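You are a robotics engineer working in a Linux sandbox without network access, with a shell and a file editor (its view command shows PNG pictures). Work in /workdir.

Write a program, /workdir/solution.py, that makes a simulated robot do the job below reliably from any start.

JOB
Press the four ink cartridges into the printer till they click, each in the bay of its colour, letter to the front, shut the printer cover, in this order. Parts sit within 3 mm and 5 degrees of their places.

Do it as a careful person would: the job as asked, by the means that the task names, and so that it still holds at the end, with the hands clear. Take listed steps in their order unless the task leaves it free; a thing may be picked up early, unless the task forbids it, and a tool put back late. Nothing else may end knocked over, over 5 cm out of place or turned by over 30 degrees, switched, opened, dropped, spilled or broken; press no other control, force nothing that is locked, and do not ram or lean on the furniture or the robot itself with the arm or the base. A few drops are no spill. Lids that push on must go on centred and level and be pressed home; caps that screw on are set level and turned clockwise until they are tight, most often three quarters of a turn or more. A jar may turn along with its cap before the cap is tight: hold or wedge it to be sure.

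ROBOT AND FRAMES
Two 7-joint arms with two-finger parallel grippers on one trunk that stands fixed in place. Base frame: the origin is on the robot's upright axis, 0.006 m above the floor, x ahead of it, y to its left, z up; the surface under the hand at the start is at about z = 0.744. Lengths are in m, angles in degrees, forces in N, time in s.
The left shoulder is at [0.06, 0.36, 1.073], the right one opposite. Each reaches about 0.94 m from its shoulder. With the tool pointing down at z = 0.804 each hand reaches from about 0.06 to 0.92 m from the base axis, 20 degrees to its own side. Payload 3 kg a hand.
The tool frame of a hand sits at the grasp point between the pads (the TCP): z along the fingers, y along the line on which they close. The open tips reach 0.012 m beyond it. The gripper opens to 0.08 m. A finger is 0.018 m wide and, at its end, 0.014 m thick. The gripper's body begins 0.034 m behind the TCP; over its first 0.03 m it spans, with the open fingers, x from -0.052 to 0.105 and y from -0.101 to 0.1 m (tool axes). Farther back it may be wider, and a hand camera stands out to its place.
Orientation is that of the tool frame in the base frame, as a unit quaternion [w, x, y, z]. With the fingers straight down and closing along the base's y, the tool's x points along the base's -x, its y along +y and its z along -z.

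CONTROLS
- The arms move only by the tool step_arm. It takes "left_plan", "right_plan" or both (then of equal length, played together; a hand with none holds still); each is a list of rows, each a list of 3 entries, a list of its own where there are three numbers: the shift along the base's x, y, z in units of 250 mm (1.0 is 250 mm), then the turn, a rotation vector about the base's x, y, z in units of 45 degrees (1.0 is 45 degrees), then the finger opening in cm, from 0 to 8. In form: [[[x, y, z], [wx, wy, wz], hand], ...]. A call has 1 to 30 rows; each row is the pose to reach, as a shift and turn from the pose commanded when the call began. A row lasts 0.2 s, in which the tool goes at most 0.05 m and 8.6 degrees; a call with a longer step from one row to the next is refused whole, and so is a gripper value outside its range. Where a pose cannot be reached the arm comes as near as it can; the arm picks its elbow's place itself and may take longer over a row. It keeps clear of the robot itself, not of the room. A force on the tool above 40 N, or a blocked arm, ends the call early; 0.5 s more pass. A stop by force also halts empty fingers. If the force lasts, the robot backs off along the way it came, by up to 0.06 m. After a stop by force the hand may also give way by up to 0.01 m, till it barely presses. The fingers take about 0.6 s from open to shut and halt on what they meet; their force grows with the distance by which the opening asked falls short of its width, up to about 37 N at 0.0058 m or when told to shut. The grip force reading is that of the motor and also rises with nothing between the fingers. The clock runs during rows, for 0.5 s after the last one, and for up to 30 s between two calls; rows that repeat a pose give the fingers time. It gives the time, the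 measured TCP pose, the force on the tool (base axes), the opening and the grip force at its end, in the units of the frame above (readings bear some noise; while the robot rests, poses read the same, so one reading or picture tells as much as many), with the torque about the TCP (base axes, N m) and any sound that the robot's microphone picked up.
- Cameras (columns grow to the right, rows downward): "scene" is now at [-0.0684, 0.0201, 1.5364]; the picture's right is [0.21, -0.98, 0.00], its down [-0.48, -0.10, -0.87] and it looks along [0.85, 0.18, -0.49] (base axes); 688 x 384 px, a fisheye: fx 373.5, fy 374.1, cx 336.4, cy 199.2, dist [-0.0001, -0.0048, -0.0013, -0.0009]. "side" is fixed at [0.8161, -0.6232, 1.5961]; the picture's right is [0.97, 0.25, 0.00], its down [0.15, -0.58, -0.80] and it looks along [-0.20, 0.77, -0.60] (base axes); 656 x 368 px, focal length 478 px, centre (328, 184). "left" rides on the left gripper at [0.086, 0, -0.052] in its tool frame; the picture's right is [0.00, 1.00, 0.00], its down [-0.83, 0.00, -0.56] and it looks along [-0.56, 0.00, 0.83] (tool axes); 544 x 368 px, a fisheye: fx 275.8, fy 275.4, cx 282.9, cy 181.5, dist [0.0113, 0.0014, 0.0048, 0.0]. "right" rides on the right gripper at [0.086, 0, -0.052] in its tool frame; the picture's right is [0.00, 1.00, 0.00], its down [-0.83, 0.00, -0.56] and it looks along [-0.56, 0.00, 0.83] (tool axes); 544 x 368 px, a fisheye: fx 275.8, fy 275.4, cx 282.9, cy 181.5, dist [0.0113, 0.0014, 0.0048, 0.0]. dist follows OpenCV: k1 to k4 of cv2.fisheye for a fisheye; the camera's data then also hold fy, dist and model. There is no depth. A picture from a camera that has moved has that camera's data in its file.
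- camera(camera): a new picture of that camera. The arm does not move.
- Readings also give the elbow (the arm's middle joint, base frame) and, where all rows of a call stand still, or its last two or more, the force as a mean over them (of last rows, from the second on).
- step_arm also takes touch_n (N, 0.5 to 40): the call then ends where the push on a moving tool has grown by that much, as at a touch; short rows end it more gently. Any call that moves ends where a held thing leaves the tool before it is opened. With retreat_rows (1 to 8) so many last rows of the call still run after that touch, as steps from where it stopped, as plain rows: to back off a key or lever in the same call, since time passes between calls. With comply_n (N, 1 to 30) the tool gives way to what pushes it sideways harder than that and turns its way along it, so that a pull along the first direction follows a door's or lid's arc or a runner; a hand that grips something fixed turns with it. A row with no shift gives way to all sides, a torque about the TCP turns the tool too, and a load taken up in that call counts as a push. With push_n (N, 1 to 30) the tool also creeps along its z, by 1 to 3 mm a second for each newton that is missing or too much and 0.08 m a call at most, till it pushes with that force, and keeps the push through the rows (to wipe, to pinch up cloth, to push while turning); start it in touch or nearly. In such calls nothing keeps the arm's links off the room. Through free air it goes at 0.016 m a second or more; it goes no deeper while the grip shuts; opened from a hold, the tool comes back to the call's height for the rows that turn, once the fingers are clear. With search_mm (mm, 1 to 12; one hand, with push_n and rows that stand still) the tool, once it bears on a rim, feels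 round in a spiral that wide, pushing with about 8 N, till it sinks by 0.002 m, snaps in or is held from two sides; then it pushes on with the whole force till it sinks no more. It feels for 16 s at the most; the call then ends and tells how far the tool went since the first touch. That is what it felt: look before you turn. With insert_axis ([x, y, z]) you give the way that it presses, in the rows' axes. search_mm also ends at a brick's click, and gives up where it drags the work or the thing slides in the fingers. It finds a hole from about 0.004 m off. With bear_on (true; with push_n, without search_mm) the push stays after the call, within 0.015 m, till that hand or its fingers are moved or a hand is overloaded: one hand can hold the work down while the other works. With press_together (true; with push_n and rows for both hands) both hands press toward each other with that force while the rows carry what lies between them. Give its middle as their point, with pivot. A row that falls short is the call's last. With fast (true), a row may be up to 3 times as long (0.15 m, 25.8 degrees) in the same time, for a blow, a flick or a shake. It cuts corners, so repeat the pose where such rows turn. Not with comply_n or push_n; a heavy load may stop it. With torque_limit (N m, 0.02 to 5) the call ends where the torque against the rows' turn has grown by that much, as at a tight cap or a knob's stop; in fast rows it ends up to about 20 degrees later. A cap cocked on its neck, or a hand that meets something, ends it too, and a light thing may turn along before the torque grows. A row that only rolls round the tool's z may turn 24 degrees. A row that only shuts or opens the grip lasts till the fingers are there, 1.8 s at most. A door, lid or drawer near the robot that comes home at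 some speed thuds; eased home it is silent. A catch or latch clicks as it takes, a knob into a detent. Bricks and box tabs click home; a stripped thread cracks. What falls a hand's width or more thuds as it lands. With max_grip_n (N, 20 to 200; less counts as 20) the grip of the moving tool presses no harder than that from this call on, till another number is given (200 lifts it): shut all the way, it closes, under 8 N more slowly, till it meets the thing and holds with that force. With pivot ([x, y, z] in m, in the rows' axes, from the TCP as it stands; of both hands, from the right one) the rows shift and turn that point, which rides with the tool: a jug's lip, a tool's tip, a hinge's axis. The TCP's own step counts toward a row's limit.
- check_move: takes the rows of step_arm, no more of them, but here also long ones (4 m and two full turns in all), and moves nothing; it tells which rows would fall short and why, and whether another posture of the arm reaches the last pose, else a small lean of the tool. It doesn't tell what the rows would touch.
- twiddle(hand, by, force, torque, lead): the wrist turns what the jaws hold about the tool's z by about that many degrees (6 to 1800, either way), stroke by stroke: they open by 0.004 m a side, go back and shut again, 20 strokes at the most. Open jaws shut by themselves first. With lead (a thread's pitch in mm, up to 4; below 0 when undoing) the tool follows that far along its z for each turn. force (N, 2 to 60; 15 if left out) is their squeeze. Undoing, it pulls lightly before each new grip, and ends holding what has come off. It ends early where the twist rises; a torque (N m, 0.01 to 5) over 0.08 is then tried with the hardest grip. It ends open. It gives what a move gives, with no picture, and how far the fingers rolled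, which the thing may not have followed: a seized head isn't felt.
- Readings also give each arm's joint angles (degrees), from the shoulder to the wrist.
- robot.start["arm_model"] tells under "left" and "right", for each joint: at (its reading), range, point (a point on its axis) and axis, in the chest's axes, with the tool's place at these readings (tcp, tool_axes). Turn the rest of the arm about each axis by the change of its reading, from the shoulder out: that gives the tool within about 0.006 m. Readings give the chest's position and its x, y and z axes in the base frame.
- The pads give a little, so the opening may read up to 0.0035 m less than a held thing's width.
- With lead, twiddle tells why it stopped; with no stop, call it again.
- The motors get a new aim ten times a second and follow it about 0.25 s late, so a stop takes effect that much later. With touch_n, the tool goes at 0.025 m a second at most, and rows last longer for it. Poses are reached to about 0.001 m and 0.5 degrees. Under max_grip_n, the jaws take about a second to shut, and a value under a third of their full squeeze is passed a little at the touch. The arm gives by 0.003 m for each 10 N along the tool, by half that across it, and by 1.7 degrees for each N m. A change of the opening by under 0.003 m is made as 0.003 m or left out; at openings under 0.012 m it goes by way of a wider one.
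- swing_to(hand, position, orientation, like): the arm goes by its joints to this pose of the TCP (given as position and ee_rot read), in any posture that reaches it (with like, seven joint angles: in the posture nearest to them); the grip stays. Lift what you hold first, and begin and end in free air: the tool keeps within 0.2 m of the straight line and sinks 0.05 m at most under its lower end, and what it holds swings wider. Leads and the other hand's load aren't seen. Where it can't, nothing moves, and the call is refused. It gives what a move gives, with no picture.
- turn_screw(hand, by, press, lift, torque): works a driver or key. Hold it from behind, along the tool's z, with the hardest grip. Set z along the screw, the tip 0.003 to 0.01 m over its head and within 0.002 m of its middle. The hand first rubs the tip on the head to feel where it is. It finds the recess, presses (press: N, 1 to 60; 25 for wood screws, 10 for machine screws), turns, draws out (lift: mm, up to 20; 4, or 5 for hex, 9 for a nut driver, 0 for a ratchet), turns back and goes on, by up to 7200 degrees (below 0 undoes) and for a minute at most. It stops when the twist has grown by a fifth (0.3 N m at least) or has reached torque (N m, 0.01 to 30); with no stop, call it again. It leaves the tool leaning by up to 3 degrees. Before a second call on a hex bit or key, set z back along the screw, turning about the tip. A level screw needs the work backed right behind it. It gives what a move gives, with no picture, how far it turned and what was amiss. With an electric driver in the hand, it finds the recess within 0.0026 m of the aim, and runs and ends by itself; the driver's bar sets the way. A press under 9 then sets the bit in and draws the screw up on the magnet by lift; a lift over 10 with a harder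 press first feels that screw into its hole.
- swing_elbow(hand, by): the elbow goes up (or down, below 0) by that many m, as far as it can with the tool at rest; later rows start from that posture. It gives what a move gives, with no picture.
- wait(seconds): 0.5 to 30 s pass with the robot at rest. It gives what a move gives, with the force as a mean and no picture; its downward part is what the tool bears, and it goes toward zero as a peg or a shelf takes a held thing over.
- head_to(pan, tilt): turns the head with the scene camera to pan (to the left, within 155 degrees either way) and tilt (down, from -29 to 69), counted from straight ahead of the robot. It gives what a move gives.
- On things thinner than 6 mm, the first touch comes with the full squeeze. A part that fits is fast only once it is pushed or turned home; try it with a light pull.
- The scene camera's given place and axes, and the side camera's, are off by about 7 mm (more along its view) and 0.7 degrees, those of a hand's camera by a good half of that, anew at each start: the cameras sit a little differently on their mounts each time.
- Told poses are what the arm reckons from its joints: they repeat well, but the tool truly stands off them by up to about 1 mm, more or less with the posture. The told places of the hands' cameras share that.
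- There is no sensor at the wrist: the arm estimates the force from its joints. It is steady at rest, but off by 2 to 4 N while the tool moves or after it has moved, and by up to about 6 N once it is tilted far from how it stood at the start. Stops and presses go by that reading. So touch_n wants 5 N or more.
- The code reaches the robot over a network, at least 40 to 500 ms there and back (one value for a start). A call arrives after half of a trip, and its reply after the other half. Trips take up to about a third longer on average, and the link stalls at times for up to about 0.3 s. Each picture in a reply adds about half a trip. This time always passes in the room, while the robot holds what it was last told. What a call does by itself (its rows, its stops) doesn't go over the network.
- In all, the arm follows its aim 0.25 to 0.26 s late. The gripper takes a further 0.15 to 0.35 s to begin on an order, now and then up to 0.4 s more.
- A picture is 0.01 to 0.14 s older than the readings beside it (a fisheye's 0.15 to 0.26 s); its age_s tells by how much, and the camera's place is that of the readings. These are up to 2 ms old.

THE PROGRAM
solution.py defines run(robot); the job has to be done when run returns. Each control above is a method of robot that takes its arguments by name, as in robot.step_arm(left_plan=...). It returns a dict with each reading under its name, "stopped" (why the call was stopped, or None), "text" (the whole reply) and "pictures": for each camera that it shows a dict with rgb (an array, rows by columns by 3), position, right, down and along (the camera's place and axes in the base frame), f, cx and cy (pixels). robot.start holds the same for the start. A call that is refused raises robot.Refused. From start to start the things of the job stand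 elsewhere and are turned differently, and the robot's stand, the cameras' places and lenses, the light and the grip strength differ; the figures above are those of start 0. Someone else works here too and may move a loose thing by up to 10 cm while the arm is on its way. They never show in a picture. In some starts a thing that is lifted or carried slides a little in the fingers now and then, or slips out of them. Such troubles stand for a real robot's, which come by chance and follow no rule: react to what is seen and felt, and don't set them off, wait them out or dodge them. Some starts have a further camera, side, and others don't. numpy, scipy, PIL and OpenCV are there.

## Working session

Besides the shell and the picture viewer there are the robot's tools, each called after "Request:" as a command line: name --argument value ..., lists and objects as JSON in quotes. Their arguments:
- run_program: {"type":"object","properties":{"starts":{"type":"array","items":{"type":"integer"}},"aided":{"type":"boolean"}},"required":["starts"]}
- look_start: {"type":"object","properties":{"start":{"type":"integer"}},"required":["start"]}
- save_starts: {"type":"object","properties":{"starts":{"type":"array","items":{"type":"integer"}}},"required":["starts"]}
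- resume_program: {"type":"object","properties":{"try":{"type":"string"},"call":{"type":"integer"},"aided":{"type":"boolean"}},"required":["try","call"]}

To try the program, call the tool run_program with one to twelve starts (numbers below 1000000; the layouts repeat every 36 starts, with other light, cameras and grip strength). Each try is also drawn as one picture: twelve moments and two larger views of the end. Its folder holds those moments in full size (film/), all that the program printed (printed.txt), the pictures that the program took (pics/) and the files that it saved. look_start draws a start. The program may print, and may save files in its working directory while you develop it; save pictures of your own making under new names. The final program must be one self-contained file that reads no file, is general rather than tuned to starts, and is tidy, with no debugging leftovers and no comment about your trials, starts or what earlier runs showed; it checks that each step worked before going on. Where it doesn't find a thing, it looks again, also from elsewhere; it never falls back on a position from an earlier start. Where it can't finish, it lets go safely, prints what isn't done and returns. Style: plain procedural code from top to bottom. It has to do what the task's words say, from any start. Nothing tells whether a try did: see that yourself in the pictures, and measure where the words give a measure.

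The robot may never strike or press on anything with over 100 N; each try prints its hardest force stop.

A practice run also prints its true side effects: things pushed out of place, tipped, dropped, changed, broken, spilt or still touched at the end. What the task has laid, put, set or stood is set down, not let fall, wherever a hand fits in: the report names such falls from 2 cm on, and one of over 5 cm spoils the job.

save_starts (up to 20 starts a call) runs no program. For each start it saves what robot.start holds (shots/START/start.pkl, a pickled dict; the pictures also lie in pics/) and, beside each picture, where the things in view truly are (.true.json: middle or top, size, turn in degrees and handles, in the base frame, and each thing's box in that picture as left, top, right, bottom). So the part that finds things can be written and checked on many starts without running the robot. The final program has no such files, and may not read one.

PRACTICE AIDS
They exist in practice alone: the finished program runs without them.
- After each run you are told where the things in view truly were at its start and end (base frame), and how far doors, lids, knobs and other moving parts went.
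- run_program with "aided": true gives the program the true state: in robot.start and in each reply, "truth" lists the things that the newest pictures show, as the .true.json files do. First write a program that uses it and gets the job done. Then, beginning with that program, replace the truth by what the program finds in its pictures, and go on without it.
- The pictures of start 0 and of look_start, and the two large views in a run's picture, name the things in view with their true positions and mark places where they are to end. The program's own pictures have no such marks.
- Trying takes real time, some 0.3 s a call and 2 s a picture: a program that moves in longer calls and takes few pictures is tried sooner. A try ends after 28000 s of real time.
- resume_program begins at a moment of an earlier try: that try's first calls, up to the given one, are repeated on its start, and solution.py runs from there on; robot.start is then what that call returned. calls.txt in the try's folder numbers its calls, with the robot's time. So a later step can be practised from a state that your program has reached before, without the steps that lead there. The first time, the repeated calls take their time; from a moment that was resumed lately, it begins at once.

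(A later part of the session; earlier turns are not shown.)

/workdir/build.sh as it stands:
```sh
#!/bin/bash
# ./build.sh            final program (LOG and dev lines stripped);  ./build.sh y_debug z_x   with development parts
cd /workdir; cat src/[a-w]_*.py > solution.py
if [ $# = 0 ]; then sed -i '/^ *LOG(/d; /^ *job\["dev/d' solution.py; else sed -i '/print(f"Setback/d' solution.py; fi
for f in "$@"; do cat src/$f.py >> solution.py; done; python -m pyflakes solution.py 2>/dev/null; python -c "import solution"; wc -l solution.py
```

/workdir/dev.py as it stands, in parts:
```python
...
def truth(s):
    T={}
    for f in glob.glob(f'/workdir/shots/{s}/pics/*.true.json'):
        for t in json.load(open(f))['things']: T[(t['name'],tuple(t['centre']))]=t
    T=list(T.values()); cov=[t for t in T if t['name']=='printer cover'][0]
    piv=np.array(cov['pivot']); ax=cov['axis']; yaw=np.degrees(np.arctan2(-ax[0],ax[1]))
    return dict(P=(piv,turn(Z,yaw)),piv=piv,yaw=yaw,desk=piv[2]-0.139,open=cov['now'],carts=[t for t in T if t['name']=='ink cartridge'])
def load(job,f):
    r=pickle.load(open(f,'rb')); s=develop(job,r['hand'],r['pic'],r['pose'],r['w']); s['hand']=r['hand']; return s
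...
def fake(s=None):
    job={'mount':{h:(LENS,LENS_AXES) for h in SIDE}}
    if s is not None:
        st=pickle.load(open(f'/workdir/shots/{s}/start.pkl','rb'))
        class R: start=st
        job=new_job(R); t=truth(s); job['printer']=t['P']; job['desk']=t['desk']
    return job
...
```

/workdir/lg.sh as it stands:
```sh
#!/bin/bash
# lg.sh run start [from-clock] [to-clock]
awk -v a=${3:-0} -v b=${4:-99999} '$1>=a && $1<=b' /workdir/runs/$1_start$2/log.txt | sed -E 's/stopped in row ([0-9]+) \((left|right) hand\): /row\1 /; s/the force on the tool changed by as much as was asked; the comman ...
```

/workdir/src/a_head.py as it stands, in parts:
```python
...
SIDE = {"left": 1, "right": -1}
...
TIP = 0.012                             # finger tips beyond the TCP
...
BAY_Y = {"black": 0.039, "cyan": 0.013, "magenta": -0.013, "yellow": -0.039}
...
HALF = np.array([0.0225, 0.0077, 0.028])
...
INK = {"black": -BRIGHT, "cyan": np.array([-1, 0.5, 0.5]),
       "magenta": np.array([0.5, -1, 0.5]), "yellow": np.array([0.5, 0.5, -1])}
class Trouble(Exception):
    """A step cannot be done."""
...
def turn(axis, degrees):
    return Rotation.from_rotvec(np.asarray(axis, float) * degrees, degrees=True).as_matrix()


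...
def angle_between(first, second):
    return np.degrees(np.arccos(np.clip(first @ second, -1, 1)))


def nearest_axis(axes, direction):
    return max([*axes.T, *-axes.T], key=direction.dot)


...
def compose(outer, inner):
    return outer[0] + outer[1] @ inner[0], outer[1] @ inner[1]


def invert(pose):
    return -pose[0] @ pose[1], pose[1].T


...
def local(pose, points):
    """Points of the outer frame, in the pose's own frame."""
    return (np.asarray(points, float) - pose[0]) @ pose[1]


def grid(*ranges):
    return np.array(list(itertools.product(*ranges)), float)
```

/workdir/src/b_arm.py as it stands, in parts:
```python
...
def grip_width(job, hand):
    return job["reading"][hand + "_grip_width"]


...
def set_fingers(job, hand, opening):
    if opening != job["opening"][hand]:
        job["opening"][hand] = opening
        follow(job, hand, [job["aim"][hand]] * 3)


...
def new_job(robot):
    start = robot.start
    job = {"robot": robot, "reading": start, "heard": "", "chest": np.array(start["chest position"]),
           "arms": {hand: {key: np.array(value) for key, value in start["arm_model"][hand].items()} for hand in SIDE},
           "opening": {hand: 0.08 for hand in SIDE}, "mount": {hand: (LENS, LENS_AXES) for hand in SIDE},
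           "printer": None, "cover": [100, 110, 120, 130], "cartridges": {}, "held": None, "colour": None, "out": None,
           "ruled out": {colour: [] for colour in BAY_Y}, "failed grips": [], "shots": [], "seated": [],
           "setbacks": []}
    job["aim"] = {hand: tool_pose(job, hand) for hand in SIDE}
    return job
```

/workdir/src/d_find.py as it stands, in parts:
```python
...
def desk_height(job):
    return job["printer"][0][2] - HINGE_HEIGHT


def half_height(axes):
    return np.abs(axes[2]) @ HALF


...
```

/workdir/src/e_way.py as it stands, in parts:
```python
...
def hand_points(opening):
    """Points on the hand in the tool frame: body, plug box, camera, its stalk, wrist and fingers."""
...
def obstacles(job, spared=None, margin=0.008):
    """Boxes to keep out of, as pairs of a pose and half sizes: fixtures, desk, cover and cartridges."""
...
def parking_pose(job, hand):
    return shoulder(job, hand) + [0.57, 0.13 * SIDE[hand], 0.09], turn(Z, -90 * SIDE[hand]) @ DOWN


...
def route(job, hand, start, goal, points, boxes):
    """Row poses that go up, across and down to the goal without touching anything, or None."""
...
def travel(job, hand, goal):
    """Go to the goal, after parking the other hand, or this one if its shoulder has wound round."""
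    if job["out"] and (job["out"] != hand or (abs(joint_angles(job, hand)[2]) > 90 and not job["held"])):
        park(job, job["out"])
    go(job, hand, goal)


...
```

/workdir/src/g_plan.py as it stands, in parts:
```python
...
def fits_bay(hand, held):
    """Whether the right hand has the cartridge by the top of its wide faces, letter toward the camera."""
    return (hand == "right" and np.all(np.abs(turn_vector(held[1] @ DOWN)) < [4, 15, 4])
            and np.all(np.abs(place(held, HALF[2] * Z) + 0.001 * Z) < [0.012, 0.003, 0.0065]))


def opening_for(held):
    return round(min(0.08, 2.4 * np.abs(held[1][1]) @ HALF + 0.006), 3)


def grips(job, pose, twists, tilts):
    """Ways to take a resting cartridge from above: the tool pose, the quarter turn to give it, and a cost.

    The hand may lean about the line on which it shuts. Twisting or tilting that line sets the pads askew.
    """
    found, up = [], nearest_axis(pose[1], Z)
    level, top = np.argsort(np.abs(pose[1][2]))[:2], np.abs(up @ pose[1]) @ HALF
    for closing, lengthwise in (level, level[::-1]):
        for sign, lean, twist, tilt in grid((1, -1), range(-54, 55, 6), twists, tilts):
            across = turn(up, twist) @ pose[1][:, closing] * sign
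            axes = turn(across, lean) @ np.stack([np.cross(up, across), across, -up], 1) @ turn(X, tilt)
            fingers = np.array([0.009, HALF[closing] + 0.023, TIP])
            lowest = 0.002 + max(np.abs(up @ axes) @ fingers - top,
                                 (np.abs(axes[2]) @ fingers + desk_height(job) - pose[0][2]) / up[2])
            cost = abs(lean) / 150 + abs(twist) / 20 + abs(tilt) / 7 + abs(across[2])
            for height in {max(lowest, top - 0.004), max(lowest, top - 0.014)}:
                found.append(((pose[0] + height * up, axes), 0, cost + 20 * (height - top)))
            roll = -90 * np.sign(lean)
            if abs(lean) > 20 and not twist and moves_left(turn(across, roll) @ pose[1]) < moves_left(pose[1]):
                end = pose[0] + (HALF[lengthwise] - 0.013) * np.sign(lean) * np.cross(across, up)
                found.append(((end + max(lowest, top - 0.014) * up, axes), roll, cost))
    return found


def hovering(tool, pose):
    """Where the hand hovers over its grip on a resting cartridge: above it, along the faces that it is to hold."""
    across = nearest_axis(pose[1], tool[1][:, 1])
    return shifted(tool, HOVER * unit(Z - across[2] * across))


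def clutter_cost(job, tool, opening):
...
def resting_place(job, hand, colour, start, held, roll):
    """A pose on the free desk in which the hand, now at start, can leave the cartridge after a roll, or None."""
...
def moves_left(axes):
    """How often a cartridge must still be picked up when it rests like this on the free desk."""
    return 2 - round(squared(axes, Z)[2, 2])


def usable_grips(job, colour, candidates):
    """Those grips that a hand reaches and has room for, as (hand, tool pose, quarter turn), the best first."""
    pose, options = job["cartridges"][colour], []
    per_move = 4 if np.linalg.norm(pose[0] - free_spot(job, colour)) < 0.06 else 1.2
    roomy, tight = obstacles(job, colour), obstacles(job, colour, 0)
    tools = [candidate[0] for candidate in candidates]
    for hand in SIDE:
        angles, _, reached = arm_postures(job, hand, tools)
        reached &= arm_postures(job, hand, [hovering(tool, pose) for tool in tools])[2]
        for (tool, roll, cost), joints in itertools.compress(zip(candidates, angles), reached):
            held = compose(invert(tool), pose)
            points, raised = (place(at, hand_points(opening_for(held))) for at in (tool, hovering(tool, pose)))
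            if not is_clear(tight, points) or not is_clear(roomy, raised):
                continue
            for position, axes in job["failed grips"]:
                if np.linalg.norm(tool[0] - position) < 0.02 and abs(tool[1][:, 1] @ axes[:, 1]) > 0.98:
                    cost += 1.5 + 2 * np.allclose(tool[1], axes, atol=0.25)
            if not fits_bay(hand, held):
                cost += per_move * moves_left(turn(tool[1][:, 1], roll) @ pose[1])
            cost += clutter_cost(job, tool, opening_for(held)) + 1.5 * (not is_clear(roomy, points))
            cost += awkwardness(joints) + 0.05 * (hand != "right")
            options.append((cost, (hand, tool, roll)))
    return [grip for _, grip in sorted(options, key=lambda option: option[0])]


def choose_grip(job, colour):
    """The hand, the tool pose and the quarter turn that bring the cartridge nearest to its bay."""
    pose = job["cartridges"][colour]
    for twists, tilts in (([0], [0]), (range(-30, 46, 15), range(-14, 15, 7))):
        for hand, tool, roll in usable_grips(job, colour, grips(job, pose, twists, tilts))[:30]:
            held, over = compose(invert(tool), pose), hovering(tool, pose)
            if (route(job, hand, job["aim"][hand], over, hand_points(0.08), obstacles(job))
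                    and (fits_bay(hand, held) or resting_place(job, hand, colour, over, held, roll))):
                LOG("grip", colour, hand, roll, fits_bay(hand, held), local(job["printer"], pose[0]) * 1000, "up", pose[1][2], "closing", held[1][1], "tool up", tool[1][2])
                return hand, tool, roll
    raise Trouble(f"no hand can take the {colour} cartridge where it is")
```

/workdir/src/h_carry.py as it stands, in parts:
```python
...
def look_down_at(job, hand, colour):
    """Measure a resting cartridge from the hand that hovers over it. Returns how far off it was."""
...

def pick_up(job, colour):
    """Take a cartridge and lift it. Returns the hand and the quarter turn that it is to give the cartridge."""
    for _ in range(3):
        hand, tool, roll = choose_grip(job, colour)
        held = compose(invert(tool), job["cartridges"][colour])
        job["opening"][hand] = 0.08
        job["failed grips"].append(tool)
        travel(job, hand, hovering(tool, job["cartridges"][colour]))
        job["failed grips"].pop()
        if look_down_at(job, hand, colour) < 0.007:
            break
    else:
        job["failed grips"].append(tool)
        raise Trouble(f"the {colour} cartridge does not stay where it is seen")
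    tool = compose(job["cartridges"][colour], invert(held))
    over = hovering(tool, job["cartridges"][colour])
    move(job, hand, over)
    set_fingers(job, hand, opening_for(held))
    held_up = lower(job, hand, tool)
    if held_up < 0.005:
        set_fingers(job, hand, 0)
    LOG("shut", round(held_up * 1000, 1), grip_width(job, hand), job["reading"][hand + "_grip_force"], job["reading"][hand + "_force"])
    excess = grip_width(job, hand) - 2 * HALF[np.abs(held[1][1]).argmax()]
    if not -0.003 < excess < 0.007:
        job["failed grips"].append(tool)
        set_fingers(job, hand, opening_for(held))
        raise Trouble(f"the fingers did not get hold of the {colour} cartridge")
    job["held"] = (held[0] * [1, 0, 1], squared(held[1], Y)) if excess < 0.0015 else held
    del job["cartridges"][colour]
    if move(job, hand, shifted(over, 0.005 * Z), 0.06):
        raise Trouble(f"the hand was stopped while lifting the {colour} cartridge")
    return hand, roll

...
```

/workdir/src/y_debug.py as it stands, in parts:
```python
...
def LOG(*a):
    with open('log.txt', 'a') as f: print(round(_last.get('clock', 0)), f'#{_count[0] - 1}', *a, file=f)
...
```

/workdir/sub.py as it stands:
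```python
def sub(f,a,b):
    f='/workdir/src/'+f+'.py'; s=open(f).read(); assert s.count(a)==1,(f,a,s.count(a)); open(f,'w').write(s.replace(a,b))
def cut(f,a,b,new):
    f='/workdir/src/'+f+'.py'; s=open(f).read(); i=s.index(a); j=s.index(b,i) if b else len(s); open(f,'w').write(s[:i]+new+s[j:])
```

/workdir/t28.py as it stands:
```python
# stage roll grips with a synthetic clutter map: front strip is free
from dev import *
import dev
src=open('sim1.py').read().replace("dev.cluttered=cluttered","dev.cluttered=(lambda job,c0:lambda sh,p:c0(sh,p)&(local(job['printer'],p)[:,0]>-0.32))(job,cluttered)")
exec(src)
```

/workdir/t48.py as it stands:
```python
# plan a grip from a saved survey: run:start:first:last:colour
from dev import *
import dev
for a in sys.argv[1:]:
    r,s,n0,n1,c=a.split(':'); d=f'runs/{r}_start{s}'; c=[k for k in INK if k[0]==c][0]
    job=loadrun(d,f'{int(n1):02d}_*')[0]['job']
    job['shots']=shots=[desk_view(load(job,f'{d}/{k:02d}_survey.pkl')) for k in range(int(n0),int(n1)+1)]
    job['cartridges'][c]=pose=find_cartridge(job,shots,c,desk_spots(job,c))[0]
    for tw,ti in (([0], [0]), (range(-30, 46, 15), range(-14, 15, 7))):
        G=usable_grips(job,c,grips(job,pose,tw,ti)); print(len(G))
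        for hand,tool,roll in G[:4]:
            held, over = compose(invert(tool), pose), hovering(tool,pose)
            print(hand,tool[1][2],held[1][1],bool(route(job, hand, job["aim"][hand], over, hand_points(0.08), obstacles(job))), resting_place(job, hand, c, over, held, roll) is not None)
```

```bash
cd /workdir && cat sim1.py; cat > t52.py <<'E'
# how often no hand can take a cartridge in awkward poses near the printer
from dev import *
import dev
part=int(sys.argv[1]); kind=sys.argv[2]; rng=np.random.default_rng(part); res=[]
for s in list(range(36))[part::2]:
    job=fake(s); t=truth(s); P=job['printer']
    dev.cluttered=lambda sh,p:(local(P,p)[:,0]>-0.17)&(local(P,p)[:,1]<0.19)|(local(P,p)[:,0]>-0.32)&(local(P,p)[:,1]>0.42)
    for h in SIDE: job['aim'][h]=parking_pose(job,h)
    C=sorted(t['carts'],key=lambda c:local(P,c['centre'])[1]); c0=C[0]; mid=np.array(c0['centre']); poses=[]
    if kind=='slot':
        if abs(mid[2]-t['desk']-0.033)>0.002: continue
        A=turn(Z,c0['yaw']+90)
        for sg in (1,-1): poses.append((np.r_[(mid+sg*0.016*A[:,0])[:2],t['desk']+0.038],A@turn(Y,42*sg)))
    elif kind=='flat':
        for k in range(2):
            A=turn(Z,rng.uniform(0,360))@turn(X,90); w=np.abs(A[1])@HALF
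            poses.append(compose(P,(np.array([rng.uniform(-0.17,0.0),0.178+w+rng.uniform(0,0.02),-0.139+HALF[1]]),A)))
    elif kind=='wall':
        for k in range(2):
            a=rng.uniform(25,70); A=turn(X,-a)@turn(Z,90*rng.integers(4))@turn(X,90)
            poses.append(compose(P,(np.array([rng.uniform(-0.14,0.0),0.178+np.abs(A[1])@HALF,-0.139+half_height(A)]),A)))
    line=[]
    for p in poses:
        job['cartridges']={'cyan':p}; t0=time.time()
        try:
            hand,tool,roll=choose_grip(job,'cyan'); r=f"{hand[0]} askew {angle_between(tool[1][:,1],nearest_axis(p[1],tool[1][:,1])):.0f}"
        except Trouble: r='NONE'
        line.append(f"{(local(P,p[0])*1000).round()} {r} {time.time()-t0:.0f}s"); res.append(r=='NONE')
    print(s,*line,sep=' | ',flush=True)
print(kind,'none',sum(res),'of',len(res))
E
for k in slot flat wall; do (OMP_NUM_THREADS=1 python t52.py 0 $k > v/o0.txt & OMP_NUM_THREADS=1 python t52.py 1 $k > v/o1.txt; wait); grep -h 'NONE\|none' v/o0.txt v/o1.txt; done
```

```text
from dev import *
import dev
F={**pickle.load(open('v/founda.pkl','rb')),**pickle.load(open('v/foundb.pkl','rb'))}
COL=['cyan','magenta','black','yellow']
def truecarts(s):
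    t=truth(s); tray=[c for c in t['carts'] if c['centre'][2]-t['desk']>0.031]
    tray.sort(key=lambda c:local(t['P'],c['centre'])[1])
    return {COL[k]:nudged((np.array(c['centre']),turn(Z,c['yaw']+90)),np.r_[-.002,0,0,0,0,0]) for k,c in enumerate(tray)}
for s in map(int,sys.argv[1:]):
    t0=time.time()
    if (s,'black') in F:
        j2,shots=surveyshots(f'runs/008_start{s}'); job=fake(s); job['shots']=shots; job['cartridges']={c:F[s,c] for c in INK}; dev.cluttered=cluttered
    else:
        job=fake(s); job['cartridges']=truecarts(s); dev.cluttered=lambda sh,p:np.zeros(len(p),bool)
    job['failed grips']=[]; line=[]
    def follow(job,hand,rows,**o): job['aim'][hand]=rows[-1]
    dev.follow=follow; dev.joint_angles=lambda j,h:arm_postures(j,h,[j["aim"][h]])[0][0]*[1,1,0,1,1,1,1]; dev.grip_width=lambda j,h:0; park(job,'left'); park(job,'right')
    order=sorted(job['cartridges'],key=lambda c:(moves_left(job['cartridges'][c][1]),-local(job['printer'],job['cartridges'][c][0])[1]))
    for c in order:
        line.append('| '+c[0])
        try:
          for k in range(5):
            hand,tool,roll=choose_grip(job,c); pose=job['cartridges'][c]; held=compose(invert(tool),pose)
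            lean=np.degrees(np.arccos(np.clip(-tool[1][2,2],-1,1)))*np.sign(tool[1][2,0])
            cl=clutter_cost(job,tool,opening_for(held))
            line.append(f"{hand[0].upper()}{'xyz'[np.abs(held[1][1]).argmax()]}{lean:+.0f}"+('r' if roll else '')+('d' if held[0][2]<0.018 else '')+('t' if abs(tool[1][2,1])>.05 else '')+(f'({cl:.1f})' if cl>.05 else ''))
            job['opening'][hand]=0.08; travel(job,hand,shifted(tool,HOVER*Z))
            job['aim'][hand]=shifted(tool,HOVER*Z); job['held']=held; del job['cartridges'][c]; job['opening'][hand]=opening_for(held)
            if fits_bay(hand,held):
                travel(job,hand,compose(bay_pose(job,c,-0.05),invert(held))); job['held']=None; break
            new=resting_place(job,hand,c,job['aim'][hand],held,roll)
            travel(job,hand,shifted(compose(new,invert(held)),0.02*Z)); job['held']=None; job['cartridges'][c]=new; job['aim'][hand]=shifted(job['aim'][hand],0.035*Z)
        except Trouble as e: line.append(f'!!{e}'); job['held']=None; job['cartridges'].pop(c,None)
    print(s,*line,round(time.time()-t0),flush=True)
8 | [ -89.  231. -101.] l askew 0 1s | [ -57.  235. -101.] NONE 4s
10 | [ -99.  248. -101.] r askew 0 0s | [ -72.  231. -101.] NONE 4s
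slot none 2 of 36
13 | [-131.  217. -101.] r askew 0 0s | [ -99.  218. -101.] NONE 4s
29 | [-237.  118. -101.] r askew 0 0s | [-206.  123. -101.] NONE 4s
33 | [-124.  233. -101.] r askew 0 0s | [ -93.  225. -101.] NONE 4s
slot none 3 of 34
22 | [ -10.  215. -131.] NONE 2s | [ -63.  232. -131.] l askew 15 2s
flat none 1 of 36
flat none 0 of 36
0 | [-134.  201. -112.] NONE 4s | [ -26.  202. -122.] l askew 0 0s
2 | [ -38.  196. -110.] NONE 4s | [  -9.  202. -113.] NONE 4s
4 | [ -20.  198. -111.] NONE 4s | [ -38.  206. -120.] l askew 0 0s
8 | [ -46.  207. -120.] l askew 0 0s | [ -54.  201. -112.] NONE 4s
10 | [  -3.  200. -118.] l askew 14 2s | [ -49.  197. -116.] NONE 3s
12 | [-121.  200. -111.] NONE 4s | [ -66.  197. -116.] NONE 4s
14 | [ -15.  200. -119.] l askew 0 0s | [ -90.  194. -115.] NONE 4s
16 | [ -57.  198. -117.] NONE 4s | [ -85.  200. -119.] l askew 0 0s
18 | [ -53.  194. -115.] NONE 4s | [ -23.  206. -119.] l askew 0 0s
20 | [ -17.  196. -116.] NONE 4s | [ -93.  206. -119.] l askew 0 0s
24 | [-127.  200. -118.] l askew 0 0s | [ -98.  202. -112.] NONE 4s
26 | [  -8.  197. -116.] NONE 4s | [-125.  204. -115.] l askew 0 0s
28 | [ -78.  198. -116.] NONE 4s | [ -70.  194. -115.] NONE 4s
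30 | [  -1.  200. -118.] l askew 0 0s | [ -76.  196. -110.] NONE 4s
32 | [ -66.  196. -116.] NONE 4s | [ -82.  196. -116.] NONE 4s
34 | [ -10.  199. -111.] NONE 4s | [ -38.  206. -118.] l askew 0 0s
wall none 20 of 36
1 | [-120.  199. -117.] NONE 4s | [ -96.  194. -115.] NONE 4s
3 | [ -83.  200. -118.] l askew 0 0s | [-136.  198. -117.] NONE 4s
5 | [ -94.  196. -116.] NONE 4s | [ -98.  198. -111.] NONE 4s
7 | [ -84.  199. -118.] NONE 3s | [-103.  205. -117.] l askew 0 0s
9 | [ -72.  199. -111.] NONE 4s | [  -5.  193. -115.] NONE 4s
11 | [-101.  197. -116.] NONE 4s | [  -4.  206. -118.] l askew 0 0s
13 | [ -53.  199. -117.] NONE 4s | [ -54.  199. -111.] NONE 4s
15 | [ -66.  194. -115.] NONE 4s | [-131.  203. -114.] NONE 4s
17 | [ -57.  197. -116.] NONE 4s | [ -22.  201. -119.] l askew 0 0s
19 | [ -35.  202. -113.] NONE 4s | [ -25.  206. -118.] l askew 0 0s
21 | [-113.  197. -116.] NONE 4s | [-113.  196. -116.] NONE 4s
23 | [ -19.  206. -119.] l askew 14 2s | [ -74.  195. -115.] NONE 4s
25 | [ -50.  201. -119.] l askew 0 0s | [ -23.  200. -111.] NONE 4s
27 | [ -50.  201. -119.] l askew 0 0s | [  -5.  198. -111.] NONE 4s
31 | [ -11.  202. -122.] NONE 2s | [ -16.  198. -111.] NONE 4s
33 | [ -32.  197. -116.] NONE 3s | [ -24.  205. -117.] l askew 7 2s
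wall none 23 of 36
```

```bash
cd /workdir && cp -r src keep/src_023 && python - <<'E'
from sub import *
cut('g_plan','def grips(','def hovering(','''def grips(job, pose, twists, tilts):
    """Ways to take a resting cartridge from an upturned face: the tool pose, the quarter turn to give it, and a cost.

    The hand may lean about the line on which it shuts. Twisting or tilting that line sets the pads askew.
    """
    found, rises = [], np.abs(pose[1][2])
    for upward, closing, lengthwise in itertools.permutations(range(3)):
        if rises[upward] < 0.3 or closing == rises.argmax():
            continue
        up, top = pose[1][:, upward] * np.sign(pose[1][2, upward]), HALF[upward]
        fingers, higher_finger = [0.009, HALF[closing] + 0.023, TIP], [0.009, -HALF[closing], TIP]
        for sign, lean, twist, tilt in grid((1, -1), range(-54, 55, 6), twists, tilts):
            across = turn(up, twist) @ pose[1][:, closing] * sign
            axes = turn(across, lean) @ np.stack([np.cross(up, across), across, -up], 1) @ turn(X, tilt)
            lowest = 0.002 + max(np.abs(up @ axes) @ fingers - top,
                                 (np.abs(axes[2]) @ fingers + desk_height(job) - pose[0][2]) / up[2])
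            highest = top - 0.003 + np.abs(up @ axes) @ higher_finger
            heights = {max(lowest, top - depth) for depth in (0.004, 0.014) if max(lowest, top - depth) < highest}
            cost = abs(lean) / 150 + abs(twist) / 20 + abs(tilt) / 7 + abs(across[2])
            for height in heights:
                found.append(((pose[0] + height * up, axes), 0, cost + 20 * (height - top)))
            roll = -90 * np.sign(lean)
            helps = moves_left(turn(across, roll) @ pose[1]) < moves_left(pose[1]) if heights and not twist else False
            if helps and abs(lean) > 20:
                end = pose[0] + (HALF[lengthwise] - 0.013) * np.sign(lean) * np.cross(across, up)
                found.append(((end + min(heights) * up, axes), roll, cost))
    return found


''')
cut('g_plan','def choose_grip(',None,'''def choose_grip(job, colour):
    """The hand, the tool pose and the quarter turn that bring the cartridge nearest to its bay.

    Square grips come first, then ever more askew ones. Failing a better one, any that gets it to the free desk will do.
    """
    pose, makeshifts = job["cartridges"][colour], []
    for twists, tilts in (([0], [0]), (range(-30, 46, 15), range(-14, 15, 7)), ((-15, 0, 15), range(-42, 43, 7))):
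        for hand, tool, roll in usable_grips(job, colour, grips(job, pose, twists, tilts))[:30]:
            held, over = compose(invert(tool), pose), hovering(tool, pose)
            if route(job, hand, job["aim"][hand], over, hand_points(0.08), obstacles(job)):
                if fits_bay(hand, held) or resting_place(job, hand, colour, over, held, roll):
                    LOG("grip", colour, hand, roll, fits_bay(hand, held), local(job["printer"], pose[0]) * 1000, "up", pose[1][2], "closing", held[1][1], "tool up", tool[1][2])
                    return hand, tool, roll
                makeshifts.append((hand, tool, roll))
        if makeshifts:
            LOG("makeshift grip", colour, makeshifts[0][0], local(job["printer"], pose[0]) * 1000, "up", pose[1][2], "tool up", makeshifts[0][1][1][2])
            return makeshifts[0]
    raise Trouble(f"no hand can take the {colour} cartridge where it is")
''')
sub('h_carry','''    if not -0.003 < excess < 0.007:
''','''    if excess < -0.003 or grip_width(job, hand) > min(0.074, 2 * np.abs(held[1][1]) @ HALF + 0.007):
''')
E
for k in slot flat wall; do (OMP_NUM_THREADS=1 python t52.py 0 $k > v/o0.txt & OMP_NUM_THREADS=1 python t52.py 1 $k > v/o1.txt; wait); grep -h 'NONE\|none\|askew [1-9]' v/o0.txt v/o1.txt; done
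```

```text
2 | [-124.  225. -101.] r askew 21 6s | [ -94.  236. -101.] l askew 0 0s
4 | [ -83.  261. -101.] r askew 0 0s | [ -51.  262. -101.] l askew 14 6s
8 | [ -89.  231. -101.] l askew 0 1s | [ -57.  235. -101.] l askew 45 10s
10 | [ -99.  248. -101.] r askew 0 0s | [ -72.  231. -101.] l askew 19 8s
18 | [-104.  232. -101.] r askew 0 1s | [ -72.  227. -101.] l askew 20 7s
26 | [-136.  229. -101.] r askew 0 1s | [-106.  240. -101.] l askew 30 5s
34 | [-100.  242. -101.] r askew 45 15s | [ -71.  257. -101.] l askew 14 6s
slot none 0 of 36
5 | [-148.  225. -101.] l askew 0 0s | [-116.  226. -101.] r askew 15 6s
7 | [-173.  225. -101.] r askew 0 2s | [-141.  226. -101.] l askew 30 6s
9 | [-123.  227. -101.] r askew 0 0s | [ -91.  225. -101.] l askew 15 5s
11 | [-124.  248. -101.] r askew 0 0s | [ -97.  232. -101.] l askew 41 7s
13 | [-131.  217. -101.] r askew 0 0s | [ -99.  218. -101.] l askew 26 11s
15 | [ -96.  256. -101.] r askew 0 0s | [ -64.  258. -101.] l askew 25 6s
17 | [ -64.  258. -101.] l askew 30 9s | [ -35.  272. -101.] l askew 0 0s
19 | [-125.  236. -101.] r askew 30 8s | [ -99.  255. -101.] l askew 0 0s
23 | [-131.  261. -101.] l askew 0 0s | [-100.  269. -101.] l askew 30 6s
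25 | [ -15.  229. -101.] r askew 45 6s | [  13.  244. -101.] l askew 14 5s
31 | [-168.  271. -101.] r askew 0 0s | [-136.  274. -101.] l askew 30 7s
33 | [-124.  233. -101.] r askew 0 0s | [ -93.  225. -101.] r askew 40 6s
35 | [-183.  235. -101.] r askew 0 0s | [-151.  235. -101.] l askew 30 16s
slot none 0 of 34
0 | [-124.  214. -131.] l askew 45 2s | [ -32.  226. -131.] l askew 0 0s
2 | [ -46.  225. -131.] r askew 7 2s | [ -31.  213. -131.] l askew 19 1s
4 | [-164.  228. -131.] r askew 0 0s | [ -23.  222. -131.] l askew 15 2s
6 | [ -98.  209. -131.] l askew 21 2s | [ -56.  227. -131.] l askew 30 2s
10 | [-104.  212. -131.] l askew 19 1s | [ -81.  211. -131.] l askew 13 1s
12 | [ -19.  227. -131.] l askew 0 0s | [ -73.  220. -131.] l askew 30 2s
14 | [-113.  222. -131.] r askew 0 0s | [-131.  226. -131.] l askew 15 2s
16 | [ -28.  229. -131.] r askew 0 0s | [ -21.  203. -131.] l askew 7 1s
18 | [-144.  221. -131.] r askew 0 0s | [-131.  209. -131.] l askew 21 2s
20 | [-136.  216. -131.] l askew 7 1s | [-119.  227. -131.] l askew 0 0s
22 | [ -10.  215. -131.] NONE 2s | [ -63.  232. -131.] l askew 15 1s
28 | [ -45.  228. -131.] l askew 45 2s | [-150.  227. -131.] l askew 0 0s
30 | [  -5.  213. -131.] l askew 30 1s | [  -3.  232. -131.] l askew 19 1s
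32 | [  -5.  231. -131.] l askew 30 1s | [ -88.  215. -131.] l askew 30 1s
34 | [ -13.  214. -131.] l askew 15 1s | [ -95.  229. -131.] l askew 0 0s
flat none 1 of 36
3 | [-100.  222. -131.] l askew 15 2s | [ -42.  220. -131.] l askew 0 0s
5 | [ -36.  217. -131.] l askew 15 2s | [-147.  219. -131.] l askew 0 0s
17 | [ -31.  226. -131.] l askew 30 1s | [-137.  222. -131.] l askew 0 0s
19 | [-156.  226. -131.] l askew 0 0s | [ -21.  223. -131.] l askew 30 2s
21 | [-169.  217. -131.] l askew 0 1s | [ -28.  211. -131.] l askew 7 1s
23 | [ -61.  222. -131.] l askew 15 2s | [-144.  220. -131.] l askew 0 0s
25 | [ -98.  226. -131.] l askew 15 2s | [ -56.  227. -131.] l askew 0 0s
27 | [ -19.  224. -131.] l askew 13 1s | [ -39.  206. -131.] l askew 7 1s
29 | [-159.  228. -131.] r askew 0 0s | [-106.  218. -131.] l askew 15 2s
31 | [-140.  217. -131.] l askew 15 1s | [-125.  215. -131.] l askew 0 0s
33 | [ -62.  222. -131.] l askew 30 1s | [ -59.  213. -131.] l askew 15 1s
35 | [ -63.  230. -131.] l askew 30 2s | [ -78.  216. -131.] l askew 30 1s
flat none 0 of 36
10 | [  -3.  200. -118.] l askew 18 2s | [ -49.  197. -116.] l askew 0 0s
22 | [ -29.  201. -121.] NONE 3s | [-133.  201. -120.] l askew 0 0s
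26 | [  -8.  197. -116.] NONE 8s | [-125.  204. -115.] l askew 0 0s
wall none 2 of 36
23 | [ -19.  206. -119.] NONE 4s | [ -74.  195. -115.] l askew 0 0s
27 | [ -50.  201. -119.] l askew 0 0s | [  -5.  198. -111.] l askew 19 4s
31 | [ -11.  202. -122.] NONE 3s | [ -16.  198. -111.] NONE 9s
33 | [ -32.  197. -116.] l askew 7 4s | [ -24.  205. -117.] l askew 7 3s
wall none 3 of 36
```

```bash
cd /workdir && python - <<'E'
from sub import *
sub('g_plan','''            roll = -90 * np.sign(lean)
            helps = moves_left(turn(across, roll) @ pose[1]) < moves_left(pose[1]) if heights and not twist else False
            if helps and abs(lean) > 20:
''','''            roll = -90 * np.sign(lean) * (abs(lean) > 20 and not twist)
            if heights and roll and moves_left(turn(across, roll) @ pose[1]) < moves_left(pose[1]):
''')
sub('g_plan','for position, axes in job["failed grips"]:','for position, axes in job["failed grips"][colour]:')
sub('g_plan','''    for twists, tilts in (([0], [0]), (range(-30, 46, 15), range(-14, 15, 7)), ((-15, 0, 15), range(-42, 43, 7))):
''','''    stages = ([0], [0]), (range(-30, 46, 15), range(-14, 15, 7)), (range(-30, 46, 15), range(-42, 43, 7))
    for twists, tilts in stages[min(2, len(job["failed grips"][colour])):]:
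''')
sub('b_arm','''           "ruled out": {colour: [] for colour in BAY_Y}, "failed grips": [], "shots": [], "seated": [],
           "setbacks": []}''','''           "ruled out": {colour: [] for colour in BAY_Y}, "failed grips": {colour: [] for colour in BAY_Y},
           "shots": [], "seated": [], "setbacks": []}''')
cut('h_carry','def pick_up(','    tool = compose(job["cartridges"][colour], invert(held))','''def pick_up(job, colour):
    """Take a cartridge and lift it. Returns the hand and the quarter turn that it is to give the cartridge."""
    failed = job["failed grips"][colour]
    for _ in range(3):
        hand, tool, roll = choose_grip(job, colour)
        held = compose(invert(tool), job["cartridges"][colour])
        job["opening"][hand] = 0.08
        failed.append(tool)                 # it stays on the list if the hand does not get there
        travel(job, hand, hovering(tool, job["cartridges"][colour]))
        failed.pop()
        if look_down_at(job, hand, colour) < 0.007:
            break
    else:
        failed.append(tool)
        raise Trouble(f"the {colour} cartridge does not stay where it is seen")
''')
sub('h_carry','''        job["failed grips"].append(tool)
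        set_fingers(job, hand, opening_for(held))
        raise Trouble(f"the fingers did not get hold of the {colour} cartridge")
''','''        failed.append(tool)
        set_fingers(job, hand, opening_for(held))
        raise Trouble(f"the fingers did not get hold of the {colour} cartridge")
    failed.clear()
''')
E
sed -i "s/job\['failed grips'\]=\[\]; //" sim1.py
sed -i "s/    job\['shots'\]=shots=/    job['failed grips']={k:[] for k in INK}; job['shots']=shots=/" t48.py
(OMP_NUM_THREADS=1 python t28.py 4 21 22 27 13 14 5 > v/o0.txt & OMP_NUM_THREADS=1 python t28.py 7 16 34 10 9 18 32 > v/o1.txt; wait); cat v/o0.txt v/o1.txt
python - <<'E'
from dev import *
job=pickle.load(open('v/job12345.pkl','rb')); job['failed grips']={k:[] for k in INK}; p=job['cartridges']['cyan']
t0=time.time(); h,t,r=choose_grip(job,'cyan'); print(h,r,t[1][2],compose(invert(t),p),time.time()-t0)
E
./build.sh y_debug
```

```text
4 | y Ry-12 | b Ry+0 | m Ry+0 | c Lx+0d Ry+0 3
21 | y Ry+0 | b Ry+0 | c Lx+0d Ry+0 | m Ly-48d Ry+0 9
22 | y Ly+0d Ry-0 | b Lx-0d Ry-0 | m Ry-12 | c Ry+12 4
27 | b Lx-0d Ry+0 | y Ry-0 | m Ry-0 | c Ry-0d Ry+0 4
13 | y Ry-12 | m Lx-0d Ry-0 | c Lx-30(0.5) Ry-0 | b Rx+48r Ry+0 5
14 | b Ry+12 | m Lx-0d Ry+0 | c Lx-12d(0.1) Ry-0 | y Rz-6d Rx-24rd Ry-0 7
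5 | b Ry-0 | m Lx+0d Ry+0 | c Lx-18d(0.2) Ry-0 | y Rz+12d(0.2) Rx-24rd(0.4) Ry-0 5
7 | b Ry+0 | m Lx-0d Ry+0 | c Lx-18d(0.2) Ry-0 | y Lz-12d(0.4) Rx+48rd Ry-0 5
16 | y Ry+0 | m Ry-0 | c Ry+12 | b Rz+12d(0.2) Rx+48rd Ry+0 6
34 | b Ry+0 | m Lx-0d Ry+0 | c Lx-6d Ry+0 | y Lx+0d(0.2) Lx+48rd Ry-0 6
10 | y Lx+6d Ry-0 | b Lx+6d Ry+0 | m Lx-0d Ry-0 | c Lx+24(0.1) Ry+0 5
9 | y Ry+0 | m Lx-0d Ry+0 | c Lx-18d(0.2) Ry-0 | b Rx-24rd(0.4) Ry+0 5
18 | y Lx+0d Ry-0 | m Lx+0d Ry+0 | c Lx-18d(0.3) Ry+0 | b Rx-0d(0.1) Lx+48rd Ry+0 6
32 | y Ry+0 | b Ry+0 | m Ry+0 | c Lx+0d Ry+0 2
right 0 [ 0.15 -0.63 -0.76] (array([-0.01,  0.  ,  0.01]), array([[ 0.74,  0.47, -0.47],
       [-0.08, -0.64, -0.77],
       [-0.66,  0.61, -0.44]])) 6.511807918548584
1390 solution.py
```

```bash
cd /workdir && python - <<'E'
from sub import *
sub('g_plan','''            cost = abs(lean) / 150 + abs(twist) / 20 + abs(tilt) / 7 + abs(across[2])
''','''            cost = abs(lean) / 150 + abs(twist) / (20 if up[2] > 0.95 else 6) + abs(tilt) / 7 + abs(across[2])
''')
E
python - <<'E'
from dev import *
job=pickle.load(open('v/job12345.pkl','rb')); job['failed grips']={k:[] for k in INK}; p=job['cartridges']['cyan']
t0=time.time(); h,t,r=choose_grip(job,'cyan'); print(h,r,t[1][2],compose(invert(t),p),time.time()-t0)
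E
./build.sh y_debug
```

```text
right 0 [ 0.15 -0.63 -0.76] (array([-0.01,  0.  ,  0.01]), array([[ 0.74,  0.47, -0.47],
       [-0.08, -0.64, -0.77],
       [-0.66,  0.61, -0.44]])) 6.765126943588257
1390 solution.py
```

Request:
run_program --starts '[12345]'

```text
start 12345: the program ran to its end; ended at 1042 s after 451 calls; force stops 0; side effects: none; picture: runs/024_start12345/film.png
truly, at the start (base frame, m): ink cartridge middle [0.688, -0.034, 0.786], turned 67.0 degrees; ink cartridge middle [0.66, -0.1, 0.786], turned 67.0 degrees; ink cartridge middle [0.677, -0.069, 0.786], turned -113.0 degrees; ink cartridge middle [0.706, -0.002, 0.786], turned -113.0 degrees; printer cover middle [0.757, -0.349, 0.964], turned to 114.1 degrees (shut 0.0, open 125.0)
truly, at the end (base frame, m): ink cartridge middle [0.655, -0.343, 0.853], turned -100.0 degrees; ink cartridge middle [0.651, -0.369, 0.853], turned -100.0 degrees; ink cartridge middle [0.646, -0.395, 0.853], turned -100.0 degrees; ink cartridge middle [0.642, -0.42, 0.853], turned -100.0 degrees; printer cover middle [0.651, -0.331, 0.89], turned to -0.0 degrees (shut 0.0, open 125.0); inkjet printer middle [0.698, -0.339, 0.82], turned -100.0 degrees
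truly, parts that move: printer cover turns from 0 (shut) to 125 (open) degrees: 114.1 at the start, 0 to 114.7 on the way, -0 at the end; end desk cable flap turns from 0 (shut) to 95 (open) degrees: -0 at the start, -0 to -0 on the way, -0 at the end
Done.
```

```bash
cd /workdir && ./lg.sh 024 12345 330 1100 | cut -c1-170 | grep -v 'off bay\|press\|! None'
```

```text
338 #28 hover magenta [0.3 0.5 0. ] [-0. 0. -0.8] 0.96
348 #28 shut 0.2 0.0152 35.1 [0.6, -1.2, 0.9]
357 #29 held magenta [ 1.6 0.1 -1.4] [0. 0.2 0.1] 0.91
363 #30 held magenta [0.1 0. 0.1] [0. 0.2 0. ] 0.85
368 #31 held magenta [ 1.7 -0. -0.8] [0. 0.6 0. ] 0.83
382 #31 grip cyan left 0 False [-107.1 227.8 -107.3] up [0. 0. 1.] closing [-1. -0. 0.] tool up [-0.4 -0. -0.9]
394 #32 hover cyan [-0.1 1.7 0. ] [-0. 0. 0.7] 0.62
402 #32 shut -0.3 0.0462 34.7 [-0.1, 1.9, 1.6]
412 #33 held cyan [ 0.7 -0.1 -2. ] [0.2 0.7 0. ] 0.92
418 #33 set 0.002 2.2 [-0.2, -1.1, 6.7]
422 #33 grip cyan right 0 True [-320. 380. -111.] up [0. 0. 1.] closing [0. 1. 0.] tool up [-0. 0. -1.]
436 #34 hover cyan [-1.3 1.1 0. ] [-0. 0. 0.1] 0.98
446 #34 shut 0.4 0.0155 34.8 [0.3, -1.7, -0.2]
450 #34 ! row5 the held thing left the tool None
451 #34 TROUBLE the cyan cartridge slipped out of the fingers
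477 #38 found cyan ([-353, 328, -116], [1.0, 0.0, 0.0], 0.63)
477 #38 found black ([-254, 106, -131], [-0.0, -1.0, -0.0], 0.92)
477 #38 grip cyan right 0 False [-353.4 327.8 -116.4] up [1. 0. 0.] closing [0. 0. 1.] tool up [-0. 0. -1.]
498 #39 hover cyan [0.7 0.2 0. ] [-0. -0. 0.1] 0.93
507 #39 shut 0.3 0.0561 34.7 [0.8, -0.3, 0.4]
512 #39 ! row11 the held thing left the tool None
514 #39 TROUBLE the cyan cartridge slipped out of the fingers
540 #43 found cyan ([-334, 285, -131], [-0.0, -1.0, -0.0], 0.81)
540 #43 found black ([-255, 106, -131], [-0.0, -1.0, 0.0], 0.94)
540 #43 grip cyan right 0 False [-334.2 285.1 -131.3] up [-0. -1. -0.] closing [0. 0. 1.] tool up [ 0.1 -0. -1. ]
564 #44 hover cyan [ 0.2 -0.4 0. ] [ 0. -0. -0.6] 0.66
573 #44 shut -0.1 0.0552 35.0 [-0.3, -0.8, 0.3]
578 #44 ! row8 the held thing left the tool thud
580 #44 TROUBLE the cyan cartridge slipped out of the fingers
607 #48 found cyan ([-316, 380, -131], [0.0, -1.0, 0.0], 0.83)
607 #48 found black ([-254, 107, -131], [-0.0, -1.0, 0.0], 0.92)
607 #48 grip cyan right 0 False [-316.4 379.7 -131.3] up [ 0. -1. 0.] closing [0. 0. 1.] tool up [-0. 0. -1.]
628 #49 hover cyan [ 1. -1.1 0. ] [ 0. 0. -0.5] 0.63
637 #49 shut -0.6 0.0552 35.1 [-0.1, -0.8, 0.9]
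639 #49 ! row6 the held thing left the tool None
641 #49 TROUBLE the cyan cartridge slipped out of the fingers
668 #53 found cyan ([-316, 380, -131], [-0.0, -1.0, 0.0], 0.84)
668 #53 found black ([-254, 107, -131], [-0.0, -1.0, 0.0], 0.9)
668 #53 grip cyan right 0 False [-316.3 379.6 -131.3] up [-0. -1. 0.] closing [-0. -0. 1.] tool up [ 0. 0. -1.]
694 #54 hover cyan [ 1. -1.1 0. ] [ 0. 0. -0.4] 0.66
703 #54 shut 0.3 0.0552 35.0 [0.4, -0.7, 0.8]
710 #55 held cyan [ 0.5 -0.3 0.1] [-0.1 -0.7 -0.1] 0.78
713 #55 set 0.002 2.2 [-0.1, -1.0, 3.3]
717 #55 grip cyan right -90.0 False [-320. 280. -131.3] up [ 0. -1. -0.] closing [-1. -0. 0.] tool up [ 0.7 -0. -0.7]
724 #56 hover cyan [1.4 1.3 0. ] [ 0. 0. -0.2] 0.73
726 #56 POSTURE right [ 45. 25. 9. 128. -76. 54. -35.]
734 #56 shut -0.5 0.0456 34.8 [1.9, -0.5, 1.8]
736 #56 ! row6 the held thing left the tool None
737 #56 TROUBLE the cyan cartridge slipped out of the fingers
766 #60 found cyan ([-318, 281, -131], [0.0, -1.0, 0.0], 0.72)
766 #60 found black ([-255, 106, -131], [-0.0, -1.0, 0.0], 0.87)
766 #60 grip cyan right 0 False [-317.9 281.3 -131.3] up [ 0. -1. 0.] closing [ 0. -0. 1.] tool up [ 0.1 0. -1. ]
788 #61 hover cyan [ 0.3 -1.1 0. ] [ 0. -0. -1.] 0.73
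797 #61 shut 0.4 0.0552 34.7 [0.8, -1.0, -0.6]
806 #62 held cyan [ 0.5 -0.3 0.1] [ 0.3 -0.3 -0.3] 0.84
809 #62 set 0.002 2.4 [-1.2, -1.7, 5.3]
812 #62 grip cyan right 90.0 False [-300. 380. -131.3] up [ 0. -1. 0.] closing [ 1. 0. -0.] tool up [-0.4 0. -0.9]
819 #63 hover cyan [-1.6 0.2 0. ] [-0. 0. -0.3] 0.75
828 #63 shut 1.0 0.0453 35.0 [0.0, 0.3, 0.7]
838 #64 held cyan [-1.7 -0.2 2.9] [0.1 1.8 0.1] 0.94
846 #64 set 0.002 4.2 [1.0, -1.1, -1.4]
850 #64 grip cyan right 0 True [-300. 380. -111.] up [0. 0. 1.] closing [0. 1. 0.] tool up [-0. 0. -1.]
858 #65 hover cyan [ 1.8 -0.2 0. ] [-0. -0. -0.2] 0.95
868 #65 shut 0.3 0.0152 34.9 [1.4, -0.8, 0.7]
877 #66 held cyan [0.5 0. 3.8] [0.1 0.5 0.1] 0.9
883 #67 held cyan [ 0.1 -0. 0.1] [0. 0.3 0.1] 0.88
889 #68 held cyan [ 0.5 0. -0.4] [-0. -0. 0.] 0.81
903 #68 grip black left 90.0 False [-254.8 106.5 -131.4] up [-0. -1. 0.] closing [ 1. -0. 0.] tool up [-0.4 -0. -0.9]
915 #69 hover black [-1.2 -0.5 0. ] [ 0. 0. -0.1] 0.68
924 #69 shut 0.2 0.0453 35.0 [0.8, 0.8, 1.8]
934 #70 held black [-1.5 -0.4 4.1] [ 0. 3.5 -0. ] 0.92
937 #70 set 0.002 0.5 [-1.1, -0.3, 3.2]
943 #70 set 0.006 4.5 [-1.1, -0.2, 3.2]
946 #70 grip black right 0 True [-300. 380. -111.] up [-0. 0. 1.] closing [0. 1. 0.] tool up [ 0. 0. -1.]
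959 #71 hover black [0.3 0. 0. ] [-0. -0. -0.1] 0.97
968 #71 shut -0.4 0.0152 34.9 [-1.3, -0.1, 0.1]
978 #72 held black [-0.4 0.2 0.2] [-0.3 -0.1 0.3] 0.56
984 #73 held black [-0.2 -0. 0.3] [-0. 0.3 -0. ] 0.4
989 #74 held black [-1.6 -0. 0.4] [ 0. -1.3 0. ] 0.46
1008 #75 cover 115.5 136 182
1028 #75 pulled 0 [1.0, 0.9, 0.9]
```

```bash
cd /workdir && python - <<'E'
from sub import *
sub('g_plan','''    stages = ([0], [0]), (range(-30, 46, 15), range(-14, 15, 7)), (range(-30, 46, 15), range(-42, 43, 7))
    for twists, tilts in stages[min(2, len(job["failed grips"][colour])):]:
''','''    square, askew = ([0], [0]), (range(-30, 46, 15), range(-42, 43, 7))
    for twists, tilts in [askew] if job["failed grips"][colour] else [square, askew]:
''')
sub('g_plan','Square grips come first, then ever more askew ones. Failing a better one, any that gets it to the free desk will do.','Square grips come first. Failing a better one, any grip that gets the cartridge to the free desk will do.')
E
python - <<'E'
from dev import *
job=pickle.load(open('v/job12345.pkl','rb')); job['failed grips']={k:[] for k in INK}; p=job['cartridges']['cyan']
t0=time.time(); h,t,r=choose_grip(job,'cyan'); print(h,r,t[1][2],compose(invert(t),p),time.time()-t0)
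am={h:{k:v.tolist() for k,v in a.items()} for h,a in job['arms'].items()}
open('src/z_resume.py','w').write(f'''

_new_job = new_job
def new_job(robot):
    robot.start.setdefault("arm_model", {am!r})
    job = _new_job(robot)
    job["seated"] = ["black", "magenta", "yellow"]
    return job
''')
E
cat build.sh; tail -5 runs/023_start12345/calls.txt | cut -c1-150; ./build.sh y_debug z_resume
```

```text
left 0 [-0.45 -0.1  -0.89] (array([ 0.01, -0.01,  0.01]), array([[-0.  , -0.81, -0.59],
       [-0.74, -0.39,  0.54],
       [-0.67,  0.44, -0.6 ]])) 21.8801326751709
#!/bin/bash
# ./build.sh            final program (LOG and dev lines stripped);  ./build.sh y_debug z_x   with development parts
cd /workdir; cat src/[a-w]_*.py > solution.py
if [ $# = 0 ]; then sed -i '/^ *LOG(/d; /^ *job\["dev/d' solution.py; else sed -i '/print(f"Setback/d' solution.py; fi
for f in "$@"; do cat src/$f.py >> solution.py; done; python -m pyflakes solution.py 2>/dev/null; python -c "import solution"; wc -l solution.py
335 749.1 s step_arm
336 750.6 s wait
337 751.1 s camera
338 761.5 s step_arm
339 766.2 s step_arm
1398 solution.py
```

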